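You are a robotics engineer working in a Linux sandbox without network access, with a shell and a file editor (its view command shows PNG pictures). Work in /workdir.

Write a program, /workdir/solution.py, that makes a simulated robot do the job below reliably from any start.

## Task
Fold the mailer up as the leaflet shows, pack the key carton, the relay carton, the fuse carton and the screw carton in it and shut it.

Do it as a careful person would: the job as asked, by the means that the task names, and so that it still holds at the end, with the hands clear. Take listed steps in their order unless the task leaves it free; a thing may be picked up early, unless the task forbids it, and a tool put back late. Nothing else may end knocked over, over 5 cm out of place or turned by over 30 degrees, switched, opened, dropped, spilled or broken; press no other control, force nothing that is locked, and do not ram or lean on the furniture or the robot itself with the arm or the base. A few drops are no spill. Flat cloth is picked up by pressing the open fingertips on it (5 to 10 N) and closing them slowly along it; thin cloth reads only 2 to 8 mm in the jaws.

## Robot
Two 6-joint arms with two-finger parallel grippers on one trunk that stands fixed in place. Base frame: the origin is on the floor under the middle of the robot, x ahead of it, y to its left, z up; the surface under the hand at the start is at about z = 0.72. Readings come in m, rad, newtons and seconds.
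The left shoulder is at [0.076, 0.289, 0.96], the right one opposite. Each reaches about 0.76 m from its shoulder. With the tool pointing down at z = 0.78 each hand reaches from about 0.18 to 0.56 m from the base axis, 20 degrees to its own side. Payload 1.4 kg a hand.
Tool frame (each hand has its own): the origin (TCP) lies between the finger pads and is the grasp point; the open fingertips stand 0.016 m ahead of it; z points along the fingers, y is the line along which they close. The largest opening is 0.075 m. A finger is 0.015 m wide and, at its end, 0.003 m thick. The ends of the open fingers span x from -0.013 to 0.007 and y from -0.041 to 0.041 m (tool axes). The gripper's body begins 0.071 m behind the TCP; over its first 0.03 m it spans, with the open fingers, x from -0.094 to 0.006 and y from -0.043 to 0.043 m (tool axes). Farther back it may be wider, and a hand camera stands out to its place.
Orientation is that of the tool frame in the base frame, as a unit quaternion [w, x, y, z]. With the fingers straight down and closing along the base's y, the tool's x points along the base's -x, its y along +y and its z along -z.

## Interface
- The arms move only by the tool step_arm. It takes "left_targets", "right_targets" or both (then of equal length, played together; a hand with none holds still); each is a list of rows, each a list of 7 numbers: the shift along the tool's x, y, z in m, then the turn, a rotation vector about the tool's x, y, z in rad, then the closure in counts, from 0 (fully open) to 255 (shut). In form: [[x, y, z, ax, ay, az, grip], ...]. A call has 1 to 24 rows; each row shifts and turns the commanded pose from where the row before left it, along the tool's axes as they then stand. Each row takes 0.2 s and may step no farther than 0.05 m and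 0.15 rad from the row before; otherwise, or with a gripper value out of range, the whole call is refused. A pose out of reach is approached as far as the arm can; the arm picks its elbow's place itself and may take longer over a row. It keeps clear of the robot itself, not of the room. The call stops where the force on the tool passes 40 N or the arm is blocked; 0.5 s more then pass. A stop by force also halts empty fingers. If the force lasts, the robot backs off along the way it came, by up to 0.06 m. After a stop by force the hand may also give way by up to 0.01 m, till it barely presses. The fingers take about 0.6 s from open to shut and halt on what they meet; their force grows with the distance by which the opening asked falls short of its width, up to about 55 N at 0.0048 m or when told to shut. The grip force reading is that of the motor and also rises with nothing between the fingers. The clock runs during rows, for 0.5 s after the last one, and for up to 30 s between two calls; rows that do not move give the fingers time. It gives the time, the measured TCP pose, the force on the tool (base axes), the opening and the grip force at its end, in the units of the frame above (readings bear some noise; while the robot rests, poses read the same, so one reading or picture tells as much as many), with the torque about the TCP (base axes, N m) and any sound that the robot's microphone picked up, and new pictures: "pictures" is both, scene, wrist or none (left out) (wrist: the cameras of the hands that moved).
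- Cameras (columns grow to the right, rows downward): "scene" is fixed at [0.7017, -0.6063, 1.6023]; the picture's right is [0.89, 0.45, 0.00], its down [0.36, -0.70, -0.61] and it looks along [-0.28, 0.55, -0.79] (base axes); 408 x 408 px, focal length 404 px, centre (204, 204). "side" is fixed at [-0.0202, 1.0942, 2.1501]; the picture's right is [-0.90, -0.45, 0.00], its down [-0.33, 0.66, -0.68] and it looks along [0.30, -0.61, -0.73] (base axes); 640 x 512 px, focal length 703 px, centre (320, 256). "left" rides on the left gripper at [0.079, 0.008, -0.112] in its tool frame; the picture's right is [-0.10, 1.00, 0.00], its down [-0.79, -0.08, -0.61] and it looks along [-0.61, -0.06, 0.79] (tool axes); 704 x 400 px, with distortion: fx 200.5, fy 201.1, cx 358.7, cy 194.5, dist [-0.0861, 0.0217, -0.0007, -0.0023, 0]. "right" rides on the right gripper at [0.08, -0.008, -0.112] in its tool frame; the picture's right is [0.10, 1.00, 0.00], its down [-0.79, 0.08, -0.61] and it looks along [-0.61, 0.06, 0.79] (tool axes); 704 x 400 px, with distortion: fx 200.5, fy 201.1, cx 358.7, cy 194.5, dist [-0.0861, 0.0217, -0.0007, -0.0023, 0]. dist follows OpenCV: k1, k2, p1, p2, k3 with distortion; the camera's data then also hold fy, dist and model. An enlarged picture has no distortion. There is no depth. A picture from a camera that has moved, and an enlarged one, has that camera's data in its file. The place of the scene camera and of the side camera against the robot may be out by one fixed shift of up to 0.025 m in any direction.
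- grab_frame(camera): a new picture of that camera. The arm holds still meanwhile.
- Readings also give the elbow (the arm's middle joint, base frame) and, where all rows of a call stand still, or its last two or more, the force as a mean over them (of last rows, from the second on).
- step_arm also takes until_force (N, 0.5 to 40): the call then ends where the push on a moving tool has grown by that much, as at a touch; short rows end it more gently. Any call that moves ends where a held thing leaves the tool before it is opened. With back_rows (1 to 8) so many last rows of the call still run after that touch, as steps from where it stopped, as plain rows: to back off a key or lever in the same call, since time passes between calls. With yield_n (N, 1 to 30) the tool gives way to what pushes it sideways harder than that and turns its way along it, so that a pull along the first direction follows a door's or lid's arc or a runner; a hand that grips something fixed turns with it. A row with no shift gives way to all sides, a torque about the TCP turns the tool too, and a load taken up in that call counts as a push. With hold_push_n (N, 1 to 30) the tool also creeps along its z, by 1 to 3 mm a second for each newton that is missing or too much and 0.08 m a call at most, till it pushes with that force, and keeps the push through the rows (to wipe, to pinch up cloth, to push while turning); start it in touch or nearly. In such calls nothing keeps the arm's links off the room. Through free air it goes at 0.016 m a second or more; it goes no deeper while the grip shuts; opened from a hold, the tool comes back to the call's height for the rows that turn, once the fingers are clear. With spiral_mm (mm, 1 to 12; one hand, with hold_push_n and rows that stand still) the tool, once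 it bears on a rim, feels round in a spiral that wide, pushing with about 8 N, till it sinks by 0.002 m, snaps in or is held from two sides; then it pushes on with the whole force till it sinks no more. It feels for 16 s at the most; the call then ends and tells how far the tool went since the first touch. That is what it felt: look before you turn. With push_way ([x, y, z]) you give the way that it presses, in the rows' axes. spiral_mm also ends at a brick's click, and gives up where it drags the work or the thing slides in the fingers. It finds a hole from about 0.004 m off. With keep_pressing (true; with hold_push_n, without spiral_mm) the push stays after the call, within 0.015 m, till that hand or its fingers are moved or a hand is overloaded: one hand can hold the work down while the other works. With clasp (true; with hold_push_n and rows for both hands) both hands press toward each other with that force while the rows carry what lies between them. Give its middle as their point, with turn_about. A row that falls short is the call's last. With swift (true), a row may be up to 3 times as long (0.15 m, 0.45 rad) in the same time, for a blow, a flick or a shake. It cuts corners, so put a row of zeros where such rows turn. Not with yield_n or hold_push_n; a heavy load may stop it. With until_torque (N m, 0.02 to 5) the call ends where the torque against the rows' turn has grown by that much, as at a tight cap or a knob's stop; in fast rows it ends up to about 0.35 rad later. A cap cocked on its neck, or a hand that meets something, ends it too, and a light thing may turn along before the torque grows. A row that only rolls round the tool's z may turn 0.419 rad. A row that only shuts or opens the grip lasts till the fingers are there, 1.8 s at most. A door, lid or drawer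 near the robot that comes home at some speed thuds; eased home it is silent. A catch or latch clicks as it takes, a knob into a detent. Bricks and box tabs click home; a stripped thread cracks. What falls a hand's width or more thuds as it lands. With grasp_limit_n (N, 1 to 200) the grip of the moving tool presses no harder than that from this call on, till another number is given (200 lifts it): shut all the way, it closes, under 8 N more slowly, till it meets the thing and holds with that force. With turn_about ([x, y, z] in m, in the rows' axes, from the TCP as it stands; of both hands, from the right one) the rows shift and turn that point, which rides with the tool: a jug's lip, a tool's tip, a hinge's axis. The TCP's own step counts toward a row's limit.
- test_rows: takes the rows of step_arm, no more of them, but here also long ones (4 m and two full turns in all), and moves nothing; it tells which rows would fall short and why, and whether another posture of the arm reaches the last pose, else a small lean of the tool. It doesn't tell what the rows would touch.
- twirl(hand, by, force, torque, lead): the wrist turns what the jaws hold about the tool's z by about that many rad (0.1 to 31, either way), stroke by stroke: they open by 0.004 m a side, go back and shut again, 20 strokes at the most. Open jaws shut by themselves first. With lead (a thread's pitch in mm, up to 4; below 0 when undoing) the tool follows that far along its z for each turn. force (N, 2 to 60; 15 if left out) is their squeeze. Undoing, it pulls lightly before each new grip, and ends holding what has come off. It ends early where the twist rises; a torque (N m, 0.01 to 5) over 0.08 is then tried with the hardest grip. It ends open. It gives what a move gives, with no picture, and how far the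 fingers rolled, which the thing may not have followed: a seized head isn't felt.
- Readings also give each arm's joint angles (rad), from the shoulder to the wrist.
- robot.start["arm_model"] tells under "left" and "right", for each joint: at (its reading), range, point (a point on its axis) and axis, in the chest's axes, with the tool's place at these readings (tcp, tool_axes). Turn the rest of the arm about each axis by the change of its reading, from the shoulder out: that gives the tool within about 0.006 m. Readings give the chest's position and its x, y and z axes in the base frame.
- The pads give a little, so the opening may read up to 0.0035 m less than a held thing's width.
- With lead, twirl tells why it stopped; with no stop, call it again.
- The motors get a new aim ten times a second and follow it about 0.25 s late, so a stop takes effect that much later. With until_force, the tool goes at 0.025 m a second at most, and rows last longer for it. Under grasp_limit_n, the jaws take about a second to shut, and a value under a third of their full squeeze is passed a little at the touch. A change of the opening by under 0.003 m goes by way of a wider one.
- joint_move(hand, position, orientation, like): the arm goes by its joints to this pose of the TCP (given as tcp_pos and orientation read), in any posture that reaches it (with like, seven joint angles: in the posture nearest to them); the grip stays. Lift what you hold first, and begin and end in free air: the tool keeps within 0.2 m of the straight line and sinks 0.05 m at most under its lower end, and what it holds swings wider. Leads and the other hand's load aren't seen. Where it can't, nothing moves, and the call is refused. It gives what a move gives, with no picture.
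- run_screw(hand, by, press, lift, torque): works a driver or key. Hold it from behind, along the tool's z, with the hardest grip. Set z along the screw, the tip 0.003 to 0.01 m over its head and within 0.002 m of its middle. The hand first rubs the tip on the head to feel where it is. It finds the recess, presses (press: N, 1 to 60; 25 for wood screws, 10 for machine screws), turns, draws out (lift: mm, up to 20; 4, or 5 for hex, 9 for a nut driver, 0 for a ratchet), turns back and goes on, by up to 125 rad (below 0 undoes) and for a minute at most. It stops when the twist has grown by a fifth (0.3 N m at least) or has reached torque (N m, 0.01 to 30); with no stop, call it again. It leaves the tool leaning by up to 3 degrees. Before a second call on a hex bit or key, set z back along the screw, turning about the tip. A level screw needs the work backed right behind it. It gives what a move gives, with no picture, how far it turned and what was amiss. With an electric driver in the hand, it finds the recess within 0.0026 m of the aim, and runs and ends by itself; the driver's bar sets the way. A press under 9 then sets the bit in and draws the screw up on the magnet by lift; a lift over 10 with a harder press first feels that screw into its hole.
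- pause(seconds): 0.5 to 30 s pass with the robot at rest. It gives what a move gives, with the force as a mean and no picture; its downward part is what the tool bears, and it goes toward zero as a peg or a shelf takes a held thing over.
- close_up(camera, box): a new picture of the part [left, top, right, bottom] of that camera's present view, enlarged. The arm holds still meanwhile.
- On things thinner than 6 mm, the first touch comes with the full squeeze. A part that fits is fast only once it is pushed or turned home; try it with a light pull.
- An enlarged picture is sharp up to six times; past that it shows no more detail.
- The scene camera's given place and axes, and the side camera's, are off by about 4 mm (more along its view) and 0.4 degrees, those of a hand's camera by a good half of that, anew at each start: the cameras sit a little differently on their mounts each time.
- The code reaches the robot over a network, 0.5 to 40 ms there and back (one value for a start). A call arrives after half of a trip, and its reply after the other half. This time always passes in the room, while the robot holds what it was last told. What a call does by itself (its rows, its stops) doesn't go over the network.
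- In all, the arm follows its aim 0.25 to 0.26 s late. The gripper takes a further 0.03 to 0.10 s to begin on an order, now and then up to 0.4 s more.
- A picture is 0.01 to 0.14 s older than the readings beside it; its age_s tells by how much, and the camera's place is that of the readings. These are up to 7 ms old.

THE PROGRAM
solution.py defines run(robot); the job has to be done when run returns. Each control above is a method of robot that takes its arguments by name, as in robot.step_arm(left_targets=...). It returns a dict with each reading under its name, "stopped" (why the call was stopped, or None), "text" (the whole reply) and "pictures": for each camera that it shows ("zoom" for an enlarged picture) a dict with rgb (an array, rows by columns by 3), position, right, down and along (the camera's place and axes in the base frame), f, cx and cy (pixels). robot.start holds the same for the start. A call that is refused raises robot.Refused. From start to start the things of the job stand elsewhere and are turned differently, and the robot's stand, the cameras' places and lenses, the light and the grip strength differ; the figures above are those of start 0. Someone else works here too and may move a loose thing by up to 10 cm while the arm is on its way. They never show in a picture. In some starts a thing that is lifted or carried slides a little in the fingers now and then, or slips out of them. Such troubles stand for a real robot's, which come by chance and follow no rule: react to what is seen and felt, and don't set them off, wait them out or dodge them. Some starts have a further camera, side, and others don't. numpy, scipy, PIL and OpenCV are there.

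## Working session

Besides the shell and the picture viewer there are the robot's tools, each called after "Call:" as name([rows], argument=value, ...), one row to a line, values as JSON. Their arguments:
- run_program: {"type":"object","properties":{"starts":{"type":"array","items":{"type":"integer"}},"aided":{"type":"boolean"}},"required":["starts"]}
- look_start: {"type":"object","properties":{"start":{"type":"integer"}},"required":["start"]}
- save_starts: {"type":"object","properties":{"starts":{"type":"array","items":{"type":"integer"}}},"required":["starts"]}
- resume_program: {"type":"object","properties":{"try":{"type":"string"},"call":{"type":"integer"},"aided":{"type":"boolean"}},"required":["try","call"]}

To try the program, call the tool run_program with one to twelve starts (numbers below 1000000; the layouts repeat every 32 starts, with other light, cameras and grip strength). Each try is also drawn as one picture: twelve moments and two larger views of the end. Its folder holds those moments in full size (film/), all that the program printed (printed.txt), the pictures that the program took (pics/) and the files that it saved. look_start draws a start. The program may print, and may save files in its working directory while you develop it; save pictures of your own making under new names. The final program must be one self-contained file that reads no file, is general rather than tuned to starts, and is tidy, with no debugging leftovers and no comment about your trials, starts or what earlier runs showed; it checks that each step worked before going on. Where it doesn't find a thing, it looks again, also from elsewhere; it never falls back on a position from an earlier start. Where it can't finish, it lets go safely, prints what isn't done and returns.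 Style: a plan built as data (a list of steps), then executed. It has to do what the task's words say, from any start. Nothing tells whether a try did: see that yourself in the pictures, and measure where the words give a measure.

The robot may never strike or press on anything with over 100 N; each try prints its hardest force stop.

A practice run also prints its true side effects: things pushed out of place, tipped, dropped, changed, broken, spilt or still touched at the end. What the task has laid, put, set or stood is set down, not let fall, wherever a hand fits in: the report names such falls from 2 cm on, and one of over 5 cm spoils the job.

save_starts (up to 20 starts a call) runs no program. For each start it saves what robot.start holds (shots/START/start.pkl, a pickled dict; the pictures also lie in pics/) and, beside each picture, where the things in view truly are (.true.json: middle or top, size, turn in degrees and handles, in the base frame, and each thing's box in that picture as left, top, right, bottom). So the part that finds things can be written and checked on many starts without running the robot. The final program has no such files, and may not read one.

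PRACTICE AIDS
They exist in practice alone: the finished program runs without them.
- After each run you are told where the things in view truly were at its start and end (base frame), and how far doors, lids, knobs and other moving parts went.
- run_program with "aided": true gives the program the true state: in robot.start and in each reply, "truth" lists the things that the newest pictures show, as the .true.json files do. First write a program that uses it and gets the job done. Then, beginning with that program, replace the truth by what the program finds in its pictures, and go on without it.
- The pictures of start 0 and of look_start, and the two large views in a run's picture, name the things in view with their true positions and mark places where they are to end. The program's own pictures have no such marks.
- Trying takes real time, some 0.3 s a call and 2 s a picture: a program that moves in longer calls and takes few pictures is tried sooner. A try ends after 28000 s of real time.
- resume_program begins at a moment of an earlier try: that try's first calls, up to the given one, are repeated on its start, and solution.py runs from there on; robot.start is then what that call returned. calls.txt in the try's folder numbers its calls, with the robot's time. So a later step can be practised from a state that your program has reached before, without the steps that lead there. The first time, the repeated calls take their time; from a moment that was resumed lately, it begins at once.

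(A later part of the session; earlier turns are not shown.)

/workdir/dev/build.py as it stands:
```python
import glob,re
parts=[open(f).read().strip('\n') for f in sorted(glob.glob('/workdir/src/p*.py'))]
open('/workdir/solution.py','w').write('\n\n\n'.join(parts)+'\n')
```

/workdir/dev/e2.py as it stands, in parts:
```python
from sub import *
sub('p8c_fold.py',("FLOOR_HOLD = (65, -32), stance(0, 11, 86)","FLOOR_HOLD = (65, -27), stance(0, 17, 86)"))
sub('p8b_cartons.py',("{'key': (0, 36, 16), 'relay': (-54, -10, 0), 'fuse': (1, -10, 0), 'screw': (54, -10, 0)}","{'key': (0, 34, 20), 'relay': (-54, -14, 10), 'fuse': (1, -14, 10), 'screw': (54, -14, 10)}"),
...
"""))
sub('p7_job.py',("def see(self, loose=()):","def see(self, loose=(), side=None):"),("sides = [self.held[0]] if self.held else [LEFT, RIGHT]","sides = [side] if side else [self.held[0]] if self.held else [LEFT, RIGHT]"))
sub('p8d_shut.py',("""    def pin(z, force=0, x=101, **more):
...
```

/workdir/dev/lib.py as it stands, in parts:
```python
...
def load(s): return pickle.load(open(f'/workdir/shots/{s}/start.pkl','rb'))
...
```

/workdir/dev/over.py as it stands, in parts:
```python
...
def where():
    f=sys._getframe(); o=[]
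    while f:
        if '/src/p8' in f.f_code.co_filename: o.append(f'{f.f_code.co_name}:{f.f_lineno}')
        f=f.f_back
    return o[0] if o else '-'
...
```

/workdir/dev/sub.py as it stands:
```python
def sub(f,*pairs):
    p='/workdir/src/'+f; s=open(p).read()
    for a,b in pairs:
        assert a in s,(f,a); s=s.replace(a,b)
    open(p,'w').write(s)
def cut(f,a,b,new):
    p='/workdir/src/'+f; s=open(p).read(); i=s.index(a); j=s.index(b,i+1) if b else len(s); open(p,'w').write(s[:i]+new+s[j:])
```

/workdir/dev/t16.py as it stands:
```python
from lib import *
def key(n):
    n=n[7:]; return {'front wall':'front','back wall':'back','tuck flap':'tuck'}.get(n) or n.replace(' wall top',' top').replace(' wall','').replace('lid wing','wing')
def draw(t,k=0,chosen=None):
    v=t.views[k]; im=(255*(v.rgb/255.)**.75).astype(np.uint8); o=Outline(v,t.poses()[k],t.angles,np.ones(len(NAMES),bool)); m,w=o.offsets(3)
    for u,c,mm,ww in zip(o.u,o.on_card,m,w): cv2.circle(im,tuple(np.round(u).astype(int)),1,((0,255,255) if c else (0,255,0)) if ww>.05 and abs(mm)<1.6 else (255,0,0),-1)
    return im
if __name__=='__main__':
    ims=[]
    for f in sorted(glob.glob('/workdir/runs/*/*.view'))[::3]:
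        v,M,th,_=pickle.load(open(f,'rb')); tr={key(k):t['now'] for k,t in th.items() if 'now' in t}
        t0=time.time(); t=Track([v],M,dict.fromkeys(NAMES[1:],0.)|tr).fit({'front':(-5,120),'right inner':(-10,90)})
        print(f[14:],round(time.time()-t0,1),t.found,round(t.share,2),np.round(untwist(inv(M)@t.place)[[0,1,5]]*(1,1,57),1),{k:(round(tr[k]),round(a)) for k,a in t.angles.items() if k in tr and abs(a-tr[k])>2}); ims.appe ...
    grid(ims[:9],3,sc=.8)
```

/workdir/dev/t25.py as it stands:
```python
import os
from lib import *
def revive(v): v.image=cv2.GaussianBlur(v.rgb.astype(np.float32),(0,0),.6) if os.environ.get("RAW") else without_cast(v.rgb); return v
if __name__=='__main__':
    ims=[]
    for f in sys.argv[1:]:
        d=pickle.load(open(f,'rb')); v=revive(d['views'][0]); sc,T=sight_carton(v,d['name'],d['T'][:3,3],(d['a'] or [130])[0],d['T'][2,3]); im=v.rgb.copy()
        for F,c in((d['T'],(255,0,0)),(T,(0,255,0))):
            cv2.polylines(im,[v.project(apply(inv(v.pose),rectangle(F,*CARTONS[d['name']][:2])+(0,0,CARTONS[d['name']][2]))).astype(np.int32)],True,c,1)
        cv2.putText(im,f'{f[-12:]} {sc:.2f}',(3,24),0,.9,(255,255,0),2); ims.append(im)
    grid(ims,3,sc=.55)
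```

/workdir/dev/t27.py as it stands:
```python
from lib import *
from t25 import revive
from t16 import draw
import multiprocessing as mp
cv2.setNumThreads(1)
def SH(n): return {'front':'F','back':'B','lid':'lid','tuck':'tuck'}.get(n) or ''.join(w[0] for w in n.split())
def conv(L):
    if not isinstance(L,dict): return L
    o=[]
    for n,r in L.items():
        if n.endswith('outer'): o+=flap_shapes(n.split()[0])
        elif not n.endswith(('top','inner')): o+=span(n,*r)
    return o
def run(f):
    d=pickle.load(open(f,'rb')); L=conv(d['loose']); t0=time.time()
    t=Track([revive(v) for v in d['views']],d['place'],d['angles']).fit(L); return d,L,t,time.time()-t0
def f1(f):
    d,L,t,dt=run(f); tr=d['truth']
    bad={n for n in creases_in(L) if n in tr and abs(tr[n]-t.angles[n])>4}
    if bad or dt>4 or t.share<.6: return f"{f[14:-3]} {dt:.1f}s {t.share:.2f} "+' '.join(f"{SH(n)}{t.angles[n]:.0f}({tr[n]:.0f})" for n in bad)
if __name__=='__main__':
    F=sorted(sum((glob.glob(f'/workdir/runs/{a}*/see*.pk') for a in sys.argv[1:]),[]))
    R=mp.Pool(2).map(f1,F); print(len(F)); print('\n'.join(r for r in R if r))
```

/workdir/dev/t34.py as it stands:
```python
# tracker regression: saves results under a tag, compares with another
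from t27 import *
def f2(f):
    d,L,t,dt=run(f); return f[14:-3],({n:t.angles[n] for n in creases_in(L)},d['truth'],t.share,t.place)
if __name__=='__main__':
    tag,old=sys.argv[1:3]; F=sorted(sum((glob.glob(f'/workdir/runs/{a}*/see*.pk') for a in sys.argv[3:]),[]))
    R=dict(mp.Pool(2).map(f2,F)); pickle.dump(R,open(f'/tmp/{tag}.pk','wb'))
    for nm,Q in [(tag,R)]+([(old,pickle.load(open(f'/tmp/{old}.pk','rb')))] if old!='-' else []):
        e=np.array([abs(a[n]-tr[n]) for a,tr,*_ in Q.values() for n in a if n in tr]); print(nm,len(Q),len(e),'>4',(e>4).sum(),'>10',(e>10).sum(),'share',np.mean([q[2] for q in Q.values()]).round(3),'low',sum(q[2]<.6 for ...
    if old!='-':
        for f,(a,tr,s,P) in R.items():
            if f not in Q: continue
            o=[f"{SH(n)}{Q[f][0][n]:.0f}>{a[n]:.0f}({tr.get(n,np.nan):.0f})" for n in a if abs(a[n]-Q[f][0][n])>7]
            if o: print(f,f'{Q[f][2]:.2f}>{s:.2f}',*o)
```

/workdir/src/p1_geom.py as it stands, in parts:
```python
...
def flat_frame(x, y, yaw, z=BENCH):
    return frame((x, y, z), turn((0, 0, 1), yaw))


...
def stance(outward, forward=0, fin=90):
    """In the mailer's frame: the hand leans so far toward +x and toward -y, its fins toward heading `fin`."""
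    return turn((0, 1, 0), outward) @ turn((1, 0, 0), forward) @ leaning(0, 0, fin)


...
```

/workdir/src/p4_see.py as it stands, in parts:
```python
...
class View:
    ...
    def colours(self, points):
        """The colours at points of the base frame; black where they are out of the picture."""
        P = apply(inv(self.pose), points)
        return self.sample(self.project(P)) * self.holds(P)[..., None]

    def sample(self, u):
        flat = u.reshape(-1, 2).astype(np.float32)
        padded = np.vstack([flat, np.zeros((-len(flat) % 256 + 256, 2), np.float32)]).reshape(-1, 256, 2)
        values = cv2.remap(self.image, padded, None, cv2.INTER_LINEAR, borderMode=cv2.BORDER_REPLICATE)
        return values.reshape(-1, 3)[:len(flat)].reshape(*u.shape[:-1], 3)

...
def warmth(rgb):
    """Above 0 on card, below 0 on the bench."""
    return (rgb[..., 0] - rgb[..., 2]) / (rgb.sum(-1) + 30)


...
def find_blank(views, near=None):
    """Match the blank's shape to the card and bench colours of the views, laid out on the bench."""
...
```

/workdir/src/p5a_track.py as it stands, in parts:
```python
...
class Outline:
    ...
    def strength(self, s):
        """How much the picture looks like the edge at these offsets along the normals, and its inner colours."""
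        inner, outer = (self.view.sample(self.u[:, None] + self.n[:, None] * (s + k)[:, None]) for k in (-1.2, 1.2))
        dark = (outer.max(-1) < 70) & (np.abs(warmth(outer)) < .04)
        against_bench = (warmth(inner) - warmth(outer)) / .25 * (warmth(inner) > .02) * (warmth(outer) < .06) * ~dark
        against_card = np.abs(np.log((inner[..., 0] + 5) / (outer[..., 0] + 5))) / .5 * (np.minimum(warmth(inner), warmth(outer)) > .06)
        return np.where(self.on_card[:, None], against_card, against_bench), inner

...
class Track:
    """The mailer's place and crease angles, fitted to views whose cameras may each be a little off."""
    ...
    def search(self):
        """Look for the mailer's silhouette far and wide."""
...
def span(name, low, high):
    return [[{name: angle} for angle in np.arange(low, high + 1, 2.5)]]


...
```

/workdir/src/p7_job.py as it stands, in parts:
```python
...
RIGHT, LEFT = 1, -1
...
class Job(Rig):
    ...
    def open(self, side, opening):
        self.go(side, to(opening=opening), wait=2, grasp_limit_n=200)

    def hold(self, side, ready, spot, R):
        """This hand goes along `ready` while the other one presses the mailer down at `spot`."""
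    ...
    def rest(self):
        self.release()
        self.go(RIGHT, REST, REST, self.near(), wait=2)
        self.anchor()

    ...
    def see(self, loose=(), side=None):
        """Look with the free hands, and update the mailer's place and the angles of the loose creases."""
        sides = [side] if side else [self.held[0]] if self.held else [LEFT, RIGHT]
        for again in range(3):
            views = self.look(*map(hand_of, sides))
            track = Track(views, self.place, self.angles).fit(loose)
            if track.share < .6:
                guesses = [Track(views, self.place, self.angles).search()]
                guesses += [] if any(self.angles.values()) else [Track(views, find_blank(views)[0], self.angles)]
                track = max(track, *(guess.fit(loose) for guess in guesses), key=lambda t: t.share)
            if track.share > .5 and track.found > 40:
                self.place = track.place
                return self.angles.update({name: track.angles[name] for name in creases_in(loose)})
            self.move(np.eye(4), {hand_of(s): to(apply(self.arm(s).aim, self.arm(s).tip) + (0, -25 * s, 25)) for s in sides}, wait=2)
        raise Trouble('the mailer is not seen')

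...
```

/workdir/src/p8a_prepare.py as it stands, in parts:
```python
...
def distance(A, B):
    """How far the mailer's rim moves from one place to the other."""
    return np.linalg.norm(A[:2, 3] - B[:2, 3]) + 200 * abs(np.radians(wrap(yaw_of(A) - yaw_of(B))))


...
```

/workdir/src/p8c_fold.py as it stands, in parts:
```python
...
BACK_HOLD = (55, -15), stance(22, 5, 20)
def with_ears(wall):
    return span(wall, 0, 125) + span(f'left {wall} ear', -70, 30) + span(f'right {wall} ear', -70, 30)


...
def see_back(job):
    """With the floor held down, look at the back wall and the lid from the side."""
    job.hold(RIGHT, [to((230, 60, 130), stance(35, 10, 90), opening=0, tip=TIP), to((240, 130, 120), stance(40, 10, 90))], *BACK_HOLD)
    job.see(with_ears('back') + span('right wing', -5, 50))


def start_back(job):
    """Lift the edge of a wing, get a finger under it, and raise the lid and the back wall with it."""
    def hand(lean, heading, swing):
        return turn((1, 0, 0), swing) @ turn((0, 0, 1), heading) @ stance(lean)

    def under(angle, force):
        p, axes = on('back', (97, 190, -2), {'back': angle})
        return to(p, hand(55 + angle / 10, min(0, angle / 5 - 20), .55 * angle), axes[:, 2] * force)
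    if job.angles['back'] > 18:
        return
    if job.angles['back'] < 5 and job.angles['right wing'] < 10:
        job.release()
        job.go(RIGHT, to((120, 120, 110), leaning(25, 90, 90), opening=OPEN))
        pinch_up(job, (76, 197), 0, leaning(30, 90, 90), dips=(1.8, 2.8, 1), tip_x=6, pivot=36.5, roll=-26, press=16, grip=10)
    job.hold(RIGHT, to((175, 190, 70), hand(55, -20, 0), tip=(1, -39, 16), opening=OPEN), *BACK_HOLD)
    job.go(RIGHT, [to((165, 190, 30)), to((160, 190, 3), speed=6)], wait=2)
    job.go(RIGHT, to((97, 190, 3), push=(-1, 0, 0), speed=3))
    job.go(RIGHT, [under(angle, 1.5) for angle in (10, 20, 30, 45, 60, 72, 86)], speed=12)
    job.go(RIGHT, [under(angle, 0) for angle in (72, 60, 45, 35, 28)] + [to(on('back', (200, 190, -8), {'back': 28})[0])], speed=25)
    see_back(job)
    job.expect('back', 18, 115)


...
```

```bash
cd /workdir/dev; python3 - <<'E'
from sub import *
cut('p5a_track.py',"        inner, outer = (self.view.sample(self.u[:, None]","        against_card = ",
"""        inner, outer, far = (self.view.sample(self.u[:, None] + self.n[:, None] * (s + k)[:, None]) for k in (-1.2, 1.2, 3))
        dark = (outer.max(-1) < 70) & (np.abs(warmth(outer)) < .04)
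        ground = np.minimum(warmth(outer), warmth(far))
        full_step = np.where(far.sum(-1) > .7 * inner.sum(-1), np.clip(.14 - .75 * ground, .13, .25), .25)
        against_bench = (warmth(inner) - warmth(outer)) / full_step * (warmth(inner) > .02) * (ground < .06) * ~dark
""")
E
sed -n 46,58p ../src/p5a_track.py; time python3 t34.py new1 base 094 096 099 | cut -c1-150
```

```text
        seen = (beyond > np.where(edges[:, 5], 1e6, 12)) & view.holds(apply(T, P), 6)
        self.P, self.out, self.panel, self.on_card = P[seen], out[seen], edges[seen, 0].astype(int), beyond[seen] < 1e6
        self.u, self.n = view.outline(apply(T, self.P), (along * facing)[seen] @ T[:3, :3].T)

    def strength(self, s):
        """How much the picture looks like the edge at these offsets along the normals, and its inner colours."""
        inner, outer, far = (self.view.sample(self.u[:, None] + self.n[:, None] * (s + k)[:, None]) for k in (-1.2, 1.2, 3))
        dark = (outer.max(-1) < 70) & (np.abs(warmth(outer)) < .04)
        ground = np.minimum(warmth(outer), warmth(far))
        full_step = np.where(far.sum(-1) > .7 * inner.sum(-1), np.clip(.14 - .75 * ground, .13, .25), .25)
        against_bench = (warmth(inner) - warmth(outer)) / full_step * (warmth(inner) > .02) * (ground < .06) * ~dark
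        against_card = np.abs(np.log((inner[..., 0] + 5) / (outer[..., 0] + 5))) / .5 * (np.minimum(warmth(inner), warmth(outer)) > .06)
        return np.where(self.on_card[:, None], against_card, against_bench), inner
new1 762 551 >4 58 >10 2 share 0.923 low 4
base 762 551 >4 63 >10 3 share 0.762 low 30
094_start82/see192 0.00>0.85 B95>33(nan) rw0>13(nan)
094_start82/see207 0.00>0.85 B95>31(nan) rw0>14(nan)
094_start82/see221 0.00>0.85 B95>31(nan) rw0>14(nan)
094_start82/see235 0.00>0.86 B95>31(nan) rw0>13(nan)
099_start210/see133 0.71>0.90 B8>33(32) rbe-57>-42(nan) rw50>22(nan)
real	3m32.712s
user	6m52.200s
sys	0m0.822s
```

```bash
cd /workdir/dev; cat > t44.py <<'E'
from t27 import *
def f(a):
    k,f=a; rng=np.random.default_rng(k); d=pickle.load(open(f,'rb')); L=conv(d['loose']); V=[revive(v) for v in d['views']]
    th=rng.uniform(0,360); r=rng.uniform(30,100); P=d['after']@flat_frame(r*cos(th),r*sin(th),rng.uniform(-20,20),0)
    t=Track(V,P,d['angles']).fit(L); e1=distance(t.place,d['after']); t0=time.time()
    g=[Track(V,P,d['angles']).search()]+([] if any(d['angles'].values()) else [Track(V,find_blank(V)[0],d['angles'])])
    t2=max((x.fit(L) for x in g),key=lambda t:t.share)
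    return f[19:-3],len(V),round(t.share,2),int(t.found),int(e1),round(t2.share,2),int(t2.found),int(distance(t2.place,d['after'])),round(time.time()-t0)
if __name__=='__main__':
    R=pickle.load(open('/tmp/new1.pk','rb')); print(sorted((round(v[2],2),k) for k,v in R.items())[:16])
    F=sorted(glob.glob('/workdir/runs/096*/see*.pk'))[::7]
    O=mp.Pool(2).map(f,list(enumerate(F)))
    print(len(O),'wrong first shares',sorted(o[2] for o in O if o[4]>8)[::-1][:20])
    print('right first',sum(o[4]<=8 for o in O)); print([o for o in O if o[7]>8])
E
time python3 t44.py
```

```text
[(np.float64(0.0), '099_start210/see148'), (np.float64(0.0), '099_start210/see162'), (np.float64(0.0), '099_start210/see176'), (np.float64(0.36), '094_start62/see072'), (np.float64(0.7), '096_start189/see510'), (np.float64(0.72), '094_start40/see359'), (np.float64(0.72), '094_start40/see405'), (np.float64(0.73), '094_start40/see363'), (np.float64(0.73), '094_start40/see430'), (np.float64(0.74), '094_start108/see154'), (np.float64(0.74), '094_start40/see401'), (np.float64(0.78), '094_start70/see089'), (np.float64(0.78), '094_start70/see240'), (np.float64(0.79), '094_start97/see485'), (np.float64(0.8), '094_start40/see254'), (np.float64(0.8), '094_start54/see239')]
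52 wrong first shares [np.float64(0.48), np.float64(0.45), np.float64(0.43), np.float64(0.41), np.float64(0.4), np.float64(0.38), np.float64(0.38), np.float64(0.36), np.float64(0.34), np.float64(0.32), np.float64(0.3), np.float64(0.3), np.float64(0.3), np.float64(0.28), np.float64(0.28), np.float64(0.26), np.float64(0.26), np.float64(0.26), np.float64(0.25), np.float64(0.22)]
right first 22
[('tart179/see131', 1, np.float64(0.12), 26, 86, np.float64(0.19), 44, 172, 1), ('tart183/see112', 1, np.float64(0.26), 14, 104, np.float64(0.0), 0, 146, 1)]
real	1m13.701s
user	2m15.521s
sys	0m7.141s
```

```bash
cd /workdir/dev; python3 - <<'E'
from sub import *
sub('p7_job.py',("if track.share < .6:","if track.share < .7:"),("if track.share > .5 and","if track.share > .56 and"))
cut('p8c_fold.py',"    job.hold(RIGHT, [to((230, 60, 130), stance(35, 10, 90)","def start_back",
'''    loose = with_ears('back') + span('right wing', -5, 50)
    job.hold(RIGHT, to((230, 60, 130), stance(35, 10, 90), opening=0, tip=TIP), *BACK_HOLD)
    try:
        job.see(loose)
    except Trouble:
        job.rest()
        job.see(loose)


''')
sub('p5a_track.py',('''"""How much the picture looks like the edge at these offsets along the normals, and its inner colours."""''',
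'''"""How much the picture looks like the edge at these offsets along the normals, and its inner colours.

        Card differs less in colour from a pale wall or from paper than from the bench.
        """'''))
E
python3 dry2.py 32 "[11,8,18,7,17,29,30,31]" | cut -c1-260; python3 build.py; cp ../solution.py final_100.py
```

```text
11 edge158 st[395,-70] k[460,320] s[480,-360] t=823 cpu5
8 edge228 st[395,-150] k[380,320] r[520,320] f[300,-460] s[480,-440] 8:-2.9,r,start_back:93 9:-4.0,r,fold_back:115 t=882 cpu6
18 edge122 st[395,-110] k[380,320] r[520,320] s[300,-480] 8:0.1,r,start_back:93 9:0.09,r,fold_back:115 t=891 cpu6
7 edge158 st[395,-110] k[400,320] s[300,-420] 8:0.1,r,start_back:93 9:0.09,r,fold_back:115 t=858 cpu5
17 edge182 st[395,-70] s[460,-380] t=838 cpu5
29 edge162 st[395,-70] k[360,320] f[460,-540] s[220,-560] t=868 cpu6
30 edge162 st[395,-80] f[400,-460] s[300,-400] t=859 cpu6
31 edge178 st[395,-70] k[320,340] r[460,300] f[300,-400] t=830 cpu5
```

Call:
run_program(starts=[232,242,235,224,225,226,228,230,233,234,237,239])

```text
start 232: the program ran to its end; ended at 965 s after 534 calls; force stops 0; side effects: none; picture: runs/100_start232/film.png
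truly, at the start (base frame, m): mailer middle [0.404, -0.093, 0.721], turned -116.0 degrees; key carton middle [0.381, 0.209, 0.728], turned -159.0 degrees; mailer inside top [0.408, -0.095, 0.723], turned -116.0 degrees; relay carton middle [0.285, 0.107, 0.73], turned -124.0 degrees; fuse carton middle [0.358, -0.458, 0.728], turned 35.0 degrees; screw carton middle [0.452, -0.43, 0.728], turned 23.0 degrees; mailer left front ear middle [0.377, 0.061, 0.721], turned to -0.0 degrees (shut 90.0, open 0.0); mailer front wall middle [0.321, -0.053, 0.721], turned to 0.0 degrees (shut 90.0, open 0.0); mailer left outer wall middle [0.463, 0.028, 0.721], turned to 0.0 degrees (shut 90.0, open 0.0); mailer left wall top middle [0.478, 0.059, 0.721], turned to 0.0 degrees (shut 90.0, open 0.0); mailer left inner wall middle [0.493, 0.09, 0.721], turned to 0.0 degrees (shut 90.0, open 0.0); mailer left back ear middle [0.542, -0.019, 0.721], turned to 0.0 degrees (shut 90.0, open 0.0); mailer right front ear middle [0.266, -0.168, 0.721], turned to -0.0 degrees (shut 90.0, open 0.0); mailer back wall middle [0.488, -0.134, 0.721], turned to -0.0 degrees (shut 90.0, open 0.0); mailer right outer wall middle [0.345, -0.215, 0.721], turned to 0.0 degrees (shut 90.0, open 0.0); scrap tray middle [0.38, -0.715, 0.735], turned -90.0 degrees
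truly, at the end (base frame, m): mailer middle [0.386, -0.006, 0.721], turned -90.0 degrees; key carton middle [0.428, -0.007, 0.731], turned 94.0 degrees; mailer inside top [0.39, -0.006, 0.723], turned -90.0 degrees; relay carton middle [0.37, 0.029, 0.733], turned -74.0 degrees; fuse carton middle [0.38, -0.018, 0.731], turned 1.0 degrees; screw carton middle [0.378, -0.06, 0.731], turned 0.0 degrees; mailer left wall top middle [0.386, 0.094, 0.784], turned to 92.3 degrees (shut 90.0, open 0.0); mailer right wall top middle [0.386, -0.106, 0.784], turned to 92.2 degrees (shut 90.0, open 0.0); mailer left front ear middle [0.352, 0.094, 0.752], turned to 89.5 degrees (shut 90.0, open 0.0); mailer left outer wall middle [0.386, 0.097, 0.753], turned to 89.6 degrees (shut 90.0, open 0.0); mailer right front ear middle [0.351, -0.106, 0.752], turned to 89.5 degrees (shut 90.0, open 0.0); mailer right outer wall middle [0.386, -0.11, 0.753], turned to 89.6 degrees (shut 90.0, open 0.0); mailer left inner wall middle [0.386, 0.09, 0.753], turned to 87.0 degrees (shut 90.0, open 0.0); mailer left lid wing middle [0.386, 0.08, 0.759], turned to 103.2 degrees (shut 90.0, open 0.0); mailer right inner wall middle [0.386, -0.103, 0.753], turned to 87.1 degrees (shut 90.0, open 0.0); mailer right lid wing middle [0.386, -0.096, 0.759], turned to 94.7 degrees (shut 90.0, open 0.0)
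truly, parts that move: mailer left front ear turns from 90 (shut) to 0 (open) degrees: -0 at the start, -72.2 to 171.7 on the way, 89.5 at the end; mailer front wall turns from 90 (shut) to 0 (open) degrees: 0 at the start, 0 to 159.9 on the way, 89.1 at the end; mailer left outer wall turns from 90 (shut) to 0 (open) degrees: 0 at the start, -1.3 to 90.4 on the way, 89.6 at the end; mailer left wall top turns from 90 (shut) to 0 (open) degrees: 0 at the start, -0.8 to 98.9 on the way, 92.3 at the end; mailer left inner wall turns from 90 (shut) to 0 (open) degrees: 0 at the start, 0 to 109.7 on the way, 87 at the end; mailer left back ear turns from 90 (shut) to 0 (open) degrees: 0 at the start, -36.3 to 168.1 on the way, 90 at the end; mailer right front ear turns from 90 (shut) to 0 (open) degrees: -0 at the start, -72.2 to 172 on the way, 89.5 at the end; mailer back wall turns from 90 (shut) to 0 (open) degrees: -0 at the start, -0.1 to 160.4 on the way, 90 at the end
Could not clear the way of the relay carton: stopped in row 3 (right hand): the held thing left the tool; the commanded pose is now the measured one
The mailer is folded, packed and shut.

start 242: the program ran to its end; ended at 940 s after 513 calls; force stops 0; side effects: none; picture: runs/100_start242/film.png
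truly, at the start (base frame, m): mailer middle [0.308, -0.212, 0.721], turned -132.0 degrees; key carton middle [0.381, 0.232, 0.728], turned -131.0 degrees; mailer inside top [0.311, -0.215, 0.723], turned -132.0 degrees; relay carton middle [0.352, 0.069, 0.73], turned 161.0 degrees; fuse carton middle [0.233, -0.535, 0.728], turned 101.0 degrees; screw carton middle [0.265, -0.446, 0.728], turned 13.0 degrees; mailer left front ear middle [0.325, -0.056, 0.721], turned to -0.0 degrees (shut 90.0, open 0.0); mailer right back ear middle [0.292, -0.368, 0.721], turned to 0.0 degrees (shut 90.0, open 0.0); mailer front wall middle [0.239, -0.151, 0.721], turned to 0.0 degrees (shut 90.0, open 0.0); mailer right lid wing middle [0.37, -0.422, 0.721], turned to 0.0 degrees (shut 90.0, open 0.0); mailer left outer wall middle [0.398, -0.112, 0.721], turned to 0.0 degrees (shut 90.0, open 0.0); mailer right outer wall middle [0.219, -0.313, 0.721], turned to 0.0 degrees (shut 90.0, open 0.0); mailer back wall middle [0.378, -0.274, 0.721], turned to -0.0 degrees (shut 90.0, open 0.0); mailer left wall top middle [0.422, -0.086, 0.721], turned to 0.0 degrees (shut 90.0, open 0.0); mailer right wall top middle [0.195, -0.339, 0.721], turned to 0.0 degrees (shut 90.0, open 0.0); mailer left inner wall middle [0.444, -0.06, 0.721], turned to 0.0 degrees (shut 90.0, open 0.0)
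truly, at the end (base frame, m): mailer middle [0.383, 0.002, 0.721], turned -90.0 degrees; key carton middle [0.42, 0.005, 0.731], turned -89.0 degrees; mailer inside top [0.387, 0.002, 0.723], turned -90.0 degrees; relay carton middle [0.369, 0.045, 0.733], turned -91.0 degrees; fuse carton middle [0.372, -0.005, 0.731], turned 0.0 degrees; mailer right wall top middle [0.384, -0.098, 0.784], turned to 92.5 degrees (shut 90.0, open 0.0); mailer left wall top middle [0.383, 0.102, 0.785], turned to 84.9 degrees (shut 90.0, open 0.0); mailer right outer wall middle [0.384, -0.101, 0.753], turned to 89.6 degrees (shut 90.0, open 0.0); mailer left front ear middle [0.349, 0.102, 0.752], turned to 89.5 degrees (shut 90.0, open 0.0); mailer left outer wall middle [0.383, 0.106, 0.753], turned to 89.6 degrees (shut 90.0, open 0.0); mailer right inner wall middle [0.384, -0.094, 0.753], turned to 86.8 degrees (shut 90.0, open 0.0); mailer left inner wall middle [0.383, 0.099, 0.754], turned to 94.5 degrees (shut 90.0, open 0.0); mailer left lid wing middle [0.383, 0.089, 0.759], turned to 103.3 degrees (shut 90.0, open 0.0); mailer left back ear middle [0.416, 0.103, 0.751], turned to 89.6 degrees (shut 90.0, open 0.0); hold-down bar middle [0.33, 0.363, 0.735], turned -90.0 degrees; mailer lid middle [0.384, 0.002, 0.782], turned to 91.0 degrees (shut 90.0, open 0.0)
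truly, parts that move: mailer left front ear turns from 90 (shut) to 0 (open) degrees: -0 at the start, -74.1 to 171.5 on the way, 89.5 at the end; mailer right back ear turns from 90 (shut) to 0 (open) degrees: 0 at the start, -70.4 to 172 on the way, 89.5 at the end; mailer front wall turns from 90 (shut) to 0 (open) degrees: 0 at the start, 0 to 160.3 on the way, 89.1 at the end; mailer right lid wing turns from 90 (shut) to 0 (open) degrees: 0 at the start, -18.2 to 172 on the way, 95.1 at the end; mailer left outer wall turns from 90 (shut) to 0 (open) degrees: 0 at the start, -1.3 to 90.8 on the way, 89.6 at the end; mailer right outer wall turns from 90 (shut) to 0 (open) degrees: 0 at the start, -0.7 to 90.4 on the way, 89.6 at the end; mailer back wall turns from 90 (shut) to 0 (open) degrees: -0 at the start, -0.1 to 160.2 on the way, 91.2 at the end; mailer left wall top turns from 90 (shut) to 0 (open) degrees: 0 at the start, -0.8 to 98.8 on the way, 84.9 at the end
The mailer is folded, packed and shut.

start 235: the program ran to its end; ended at 870 s after 487 calls; force stops 0; side effects: none; picture: runs/100_start235/film.png
truly, at the start (base frame, m): mailer middle [0.312, -0.054, 0.721], turned -87.0 degrees; key carton middle [0.425, 0.284, 0.728], turned -48.0 degrees; mailer inside top [0.316, -0.054, 0.723], turned -87.0 degrees; relay carton middle [0.312, 0.328, 0.73], turned -141.0 degrees; fuse carton middle [0.194, -0.284, 0.728], turned -58.0 degrees; screw carton middle [0.458, -0.278, 0.728], turned -100.0 degrees; mailer right outer wall middle [0.319, -0.189, 0.721], turned to 0.0 degrees (shut 90.0, open 0.0); mailer left wall top middle [0.303, 0.116, 0.721], turned to 0.0 degrees (shut 90.0, open 0.0); mailer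 left inner wall middle [0.301, 0.15, 0.721], turned to 0.0 degrees (shut 90.0, open 0.0); mailer left outer wall middle [0.305, 0.081, 0.721], turned to 0.0 degrees (shut 90.0, open 0.0); mailer right wall top middle [0.321, -0.224, 0.721], turned to 0.0 degrees (shut 90.0, open 0.0); mailer right front ear middle [0.227, -0.186, 0.721], turned to -0.0 degrees (shut 90.0, open 0.0); mailer front wall middle [0.219, -0.059, 0.721], turned to 0.0 degrees (shut 90.0, open 0.0); mailer right back ear middle [0.41, -0.176, 0.721], turned to 0.0 degrees (shut 90.0, open 0.0); mailer back wall middle [0.405, -0.049, 0.721], turned to -0.0 degrees (shut 90.0, open 0.0); mailer left back ear middle [0.397, 0.078, 0.721], turned to 0.0 degrees (shut 90.0, open 0.0)
truly, at the end (base frame, m): mailer middle [0.392, -0.013, 0.721], turned -93.0 degrees; key carton middle [0.43, -0.013, 0.731], turned -90.0 degrees; mailer inside top [0.396, -0.013, 0.723], turned -93.0 degrees; relay carton middle [0.381, 0.033, 0.733], turned 88.0 degrees; screw carton middle [0.38, -0.064, 0.731], turned 177.0 degrees; mailer left wall top middle [0.396, 0.087, 0.784], turned to 90.9 degrees (shut 90.0, open 0.0); mailer right wall top middle [0.387, -0.113, 0.784], turned to 92.0 degrees (shut 90.0, open 0.0); mailer left front ear middle [0.362, 0.089, 0.752], turned to 89.5 degrees (shut 90.0, open 0.0); mailer left outer wall middle [0.396, 0.091, 0.753], turned to 89.6 degrees (shut 90.0, open 0.0); mailer right outer wall middle [0.387, -0.116, 0.753], turned to 89.6 degrees (shut 90.0, open 0.0); mailer right front ear middle [0.352, -0.111, 0.752], turned to 89.5 degrees (shut 90.0, open 0.0); mailer left inner wall middle [0.396, 0.084, 0.753], turned to 88.5 degrees (shut 90.0, open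 0.0); mailer right inner wall middle [0.387, -0.109, 0.753], turned to 87.4 degrees (shut 90.0, open 0.0); mailer right lid wing middle [0.388, -0.103, 0.759], turned to 94.7 degrees (shut 90.0, open 0.0); mailer left lid wing middle [0.396, 0.074, 0.759], turned to 103.3 degrees (shut 90.0, open 0.0); mailer right back ear middle [0.42, -0.114, 0.751], turned to 89.6 degrees (shut 90.0, open 0.0)
truly, parts that move: mailer right outer wall turns from 90 (shut) to 0 (open) degrees: 0 at the start, -1 to 90.4 on the way, 89.6 at the end; mailer left wall top turns from 90 (shut) to 0 (open) degrees: 0 at the start, -0.8 to 99 on the way, 90.9 at the end; mailer left inner wall turns from 90 (shut) to 0 (open) degrees: 0 at the start, 0 to 110.5 on the way, 88.5 at the end; mailer left outer wall turns from 90 (shut) to 0 (open) degrees: 0 at the start, -1.9 to 90.4 on the way, 89.6 at the end; mailer right wall top turns from 90 (shut) to 0 (open) degrees: 0 at the start, -0.7 to 99.2 on the way, 92 at the end; mailer right front ear turns from 90 (shut) to 0 (open) degrees: -0 at the start, -76.1 to 172 on the way, 89.5 at the end; mailer front wall turns from 90 (shut) to 0 (open) degrees: 0 at the start, 0 to 160.8 on the way, 89.1 at the end; mailer right back ear turns from 90 (shut) to 0 (open) degrees: 0 at the start, -70.5 to 172 on the way, 89.6 at the end
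Could not pack the relay carton: stopped in row 3 (left hand): the held thing left the tool; the commanded pose is now the measured one
The mailer is folded, packed and shut.

start 224: the program ran to its end; ended at 835 s after 450 calls; force stops 0; side effects: none; picture: runs/100_start224/film.png
truly, at the start (base frame, m): mailer middle [0.413, -0.1, 0.721], turned -116.0 degrees; key carton middle [0.341, 0.182, 0.728], turned -53.0 degrees; mailer inside top [0.417, -0.102, 0.723], turned -116.0 degrees; relay carton middle [0.41, 0.356, 0.73], turned -89.0 degrees; fuse carton middle [0.385, -0.458, 0.728], turned 119.0 degrees; screw carton middle [0.531, -0.413, 0.728], turned 86.0 degrees; mailer right outer wall middle [0.354, -0.222, 0.721], turned to 0.0 degrees (shut 90.0, open 0.0); mailer right wall top middle [0.338, -0.253, 0.721], turned to 0.0 degrees (shut 90.0, open 0.0); mailer right front ear middle [0.275, -0.174, 0.721], turned to -0.0 degrees (shut 90.0, open 0.0); mailer right inner wall middle [0.323, -0.284, 0.721], turned to 0.0 degrees (shut 90.0, open 0.0); mailer right back ear middle [0.439, -0.255, 0.721], turned to 0.0 degrees (shut 90.0, open 0.0); mailer front wall middle [0.33, -0.059, 0.721], turned to 0.0 degrees (shut 90.0, open 0.0); mailer back wall middle [0.497, -0.142, 0.721], turned to -0.0 degrees (shut 90.0, open 0.0); mailer right lid wing middle [0.529, -0.286, 0.721], turned to 0.0 degrees (shut 90.0, open 0.0); mailer left front ear middle [0.387, 0.054, 0.721], turned to -0.0 degrees (shut 90.0, open 0.0); mailer lid middle [0.579, -0.182, 0.721], turned to -0.0 degrees (shut 90.0, open 0.0)
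truly, at the end (base frame, m): mailer middle [0.385, -0.012, 0.721], turned -92.0 degrees; key carton middle [0.419, -0.014, 0.731], turned 88.0 degrees; mailer inside top [0.389, -0.012, 0.723], turned -92.0 degrees; relay carton middle [0.375, 0.029, 0.733], turned 88.0 degrees; fuse carton middle [0.374, -0.019, 0.731], turned 177.0 degrees; screw carton middle [0.372, -0.065, 0.731], turned -1.0 degrees; mailer right wall top middle [0.382, -0.112, 0.784], turned to 91.7 degrees (shut 90.0, open 0.0); mailer left wall top middle [0.388, 0.088, 0.784], turned to 92.5 degrees (shut 90.0, open 0.0); mailer left front ear middle [0.354, 0.089, 0.752], turned to 89.5 degrees (shut 90.0, open 0.0); mailer right outer wall middle [0.382, -0.116, 0.753], turned to 89.6 degrees (shut 90.0, open 0.0); mailer right front ear middle [0.347, -0.111, 0.752], turned to 89.5 degrees (shut 90.0, open 0.0); mailer left outer wall middle [0.388, 0.091, 0.753], turned to 89.6 degrees (shut 90.0, open 0.0); mailer right inner wall middle [0.382, -0.109, 0.753], turned to 87.7 degrees (shut 90.0, open 0.0); mailer right lid wing middle [0.383, -0.102, 0.759], turned to 95.2 degrees (shut 90.0, open 0.0); mailer left inner wall middle [0.388, 0.084, 0.753], turned to 86.8 degrees (shut 90.0, open 0.0); mailer left lid wing middle [0.388, 0.074, 0.759], turned to 103.1 degrees (shut 90.0, open 0.0)
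truly, parts that move: mailer right outer wall turns from 90 (shut) to 0 (open) degrees: 0 at the start, -0.9 to 90.4 on the way, 89.6 at the end; mailer right wall top turns from 90 (shut) to 0 (open) degrees: 0 at the start, -0.7 to 99.4 on the way, 91.7 at the end; mailer right front ear turns from 90 (shut) to 0 (open) degrees: -0 at the start, -75.3 to 172 on the way, 89.5 at the end; mailer right inner wall turns from 90 (shut) to 0 (open) degrees: 0 at the start, -0.3 to 110.7 on the way, 87.7 at the end; mailer right back ear turns from 90 (shut) to 0 (open) degrees: 0 at the start, -71.9 to 172 on the way, 89.6 at the end; mailer front wall turns from 90 (shut) to 0 (open) degrees: 0 at the start, 0 to 160.6 on the way, 89.1 at the end; mailer back wall turns from 90 (shut) to 0 (open) degrees: -0 at the start, -0.1 to 160.7 on the way, 90.8 at the end; mailer right lid wing turns from 90 (shut) to 0 (open) degrees: 0 at the start, -18.6 to 172 on the way, 95.2 at the end
The mailer is folded, packed and shut.

start 225: the program ran to its end; ended at 907 s after 503 calls; force stops 0; side effects: none; picture: runs/100_start225/film.png
truly, at the start (base frame, m): mailer middle [0.371, -0.068, 0.721], turned 26.0 degrees; key carton middle [0.3, 0.309, 0.728], turned -125.0 degrees; mailer inside top [0.37, -0.064, 0.723], turned 26.0 degrees; relay carton middle [0.448, 0.264, 0.73], turned 140.0 degrees; fuse carton middle [0.485, -0.236, 0.728], turned 113.0 degrees; screw carton middle [0.416, -0.372, 0.728], turned 98.0 degrees; mailer right lid wing middle [0.395, 0.149, 0.721], turned to 0.0 degrees (shut 90.0, open 0.0); mailer lid middle [0.292, 0.098, 0.721], turned to -0.0 degrees (shut 90.0, open 0.0); mailer right back ear middle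 [0.447, 0.07, 0.721], turned to 0.0 degrees (shut 90.0, open 0.0); mailer tuck flap middle [0.254, 0.177, 0.721], turned to -0.0 degrees (shut 90.0, open 0.0); mailer left front ear middle [0.296, -0.206, 0.721], turned to -0.0 degrees (shut 90.0, open 0.0); mailer back wall middle [0.331, 0.016, 0.721], turned to -0.0 degrees (shut 90.0, open 0.0); mailer left outer wall middle [0.25, -0.126, 0.721], turned to 0.0 degrees (shut 90.0, open 0.0); mailer left wall top middle [0.218, -0.142, 0.721], turned to 0.0 degrees (shut 90.0, open 0.0); mailer left inner wall middle [0.187, -0.156, 0.721], turned to 0.0 degrees (shut 90.0, open 0.0); mailer front wall middle [0.412, -0.152, 0.721], turned to 0.0 degrees (shut 90.0, open 0.0)
truly, at the end (base frame, m): mailer middle [0.392, -0.007, 0.721], turned -91.0 degrees; mailer inside top [0.396, -0.007, 0.723], turned -91.0 degrees; relay carton middle [0.383, 0.036, 0.733], turned -90.0 degrees; fuse carton middle [0.383, -0.022, 0.731], turned -3.0 degrees; screw carton middle [0.38, -0.064, 0.731], turned -1.0 degrees; mailer right wall top middle [0.39, -0.107, 0.784], turned to 92.4 degrees (shut 90.0, open 0.0); mailer left wall top middle [0.393, 0.093, 0.784], turned to 92.3 degrees (shut 90.0, open 0.0); mailer left front ear middle [0.358, 0.093, 0.753], turned to 89.6 degrees (shut 90.0, open 0.0); mailer right front ear middle [0.354, -0.107, 0.753], turned to 89.5 degrees (shut 90.0, open 0.0); mailer right outer wall middle [0.39, -0.111, 0.753], turned to 89.6 degrees (shut 90.0, open 0.0); mailer left outer wall middle [0.394, 0.096, 0.753], turned to 89.6 degrees (shut 90.0, open 0.0); mailer right inner wall middle [0.39, -0.104, 0.753], turned to 87.0 degrees (shut 90.0, open 0.0); mailer right lid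 wing middle [0.39, -0.097, 0.759], turned to 94.6 degrees (shut 90.0, open 0.0); mailer left inner wall middle [0.393, 0.089, 0.753], turned to 87.1 degrees (shut 90.0, open 0.0); mailer left lid wing middle [0.394, 0.079, 0.759], turned to 103.1 degrees (shut 90.0, open 0.0); mailer right back ear middle [0.423, -0.108, 0.751], turned to 89.6 degrees (shut 90.0, open 0.0)
truly, parts that move: mailer right lid wing turns from 90 (shut) to 0 (open) degrees: 0 at the start, -18.6 to 172 on the way, 94.6 at the end; mailer lid turns from 90 (shut) to 0 (open) degrees: -0 at the start, -12.3 to 91.3 on the way, 91.2 at the end; mailer right back ear turns from 90 (shut) to 0 (open) degrees: 0 at the start, -71.7 to 172 on the way, 89.6 at the end; mailer tuck flap turns from 90 (shut) to 0 (open) degrees: -0 at the start, -0.3 to 118.3 on the way, 88.3 at the end; mailer left front ear turns from 90 (shut) to 0 (open) degrees: -0 at the start, -77 to 172 on the way, 89.6 at the end; mailer back wall turns from 90 (shut) to 0 (open) degrees: -0 at the start, -0.1 to 160.4 on the way, 89.6 at the end; mailer left outer wall turns from 90 (shut) to 0 (open) degrees: 0 at the start, -0.7 to 90.4 on the way, 89.6 at the end; mailer left wall top turns from 90 (shut) to 0 (open) degrees: 0 at the start, -0.8 to 99 on the way, 92.3 at the end
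The mailer is folded, packed and shut.

start 226: the program ran to its end; ended at 873 s after 477 calls; force stops 0; side effects: none; picture: runs/100_start226/film.png
truly, at the start (base frame, m): mailer middle [0.378, 0.018, 0.721], turned -111.0 degrees; key carton middle [0.356, 0.396, 0.728], turned 75.0 degrees; mailer inside top [0.382, 0.017, 0.723], turned -111.0 degrees; relay carton middle [0.433, 0.379, 0.73], turned -93.0 degrees; fuse carton middle [0.554, -0.282, 0.728], turned -125.0 degrees; screw carton middle [0.263, -0.3, 0.728], turned 67.0 degrees; mailer right front ear middle [0.246, -0.067, 0.721], turned to -0.0 degrees (shut 90.0, open 0.0); mailer right outer wall middle [0.328, -0.107, 0.721], turned to 0.0 degrees (shut 90.0, open 0.0); mailer right wall top middle [0.316, -0.14, 0.721], turned to 0.0 degrees (shut 90.0, open 0.0); mailer right inner wall middle [0.303, -0.172, 0.721], turned to 0.0 degrees (shut 90.0, open 0.0); mailer left front ear middle [0.339, 0.171, 0.721], turned to -0.0 degrees (shut 90.0, open 0.0); mailer front wall middle [0.291, 0.052, 0.721], turned to 0.0 degrees (shut 90.0, open 0.0); mailer right back ear middle [0.417, -0.134, 0.721], turned to 0.0 degrees (shut 90.0, open 0.0); mailer left outer wall middle [0.427, 0.144, 0.721], turned to 0.0 degrees (shut 90.0, open 0.0); mailer left wall top middle [0.44, 0.177, 0.721], turned to 0.0 degrees (shut 90.0, open 0.0); mailer left inner wall middle [0.453, 0.208, 0.721], turned to 0.0 degrees (shut 90.0, open 0.0)
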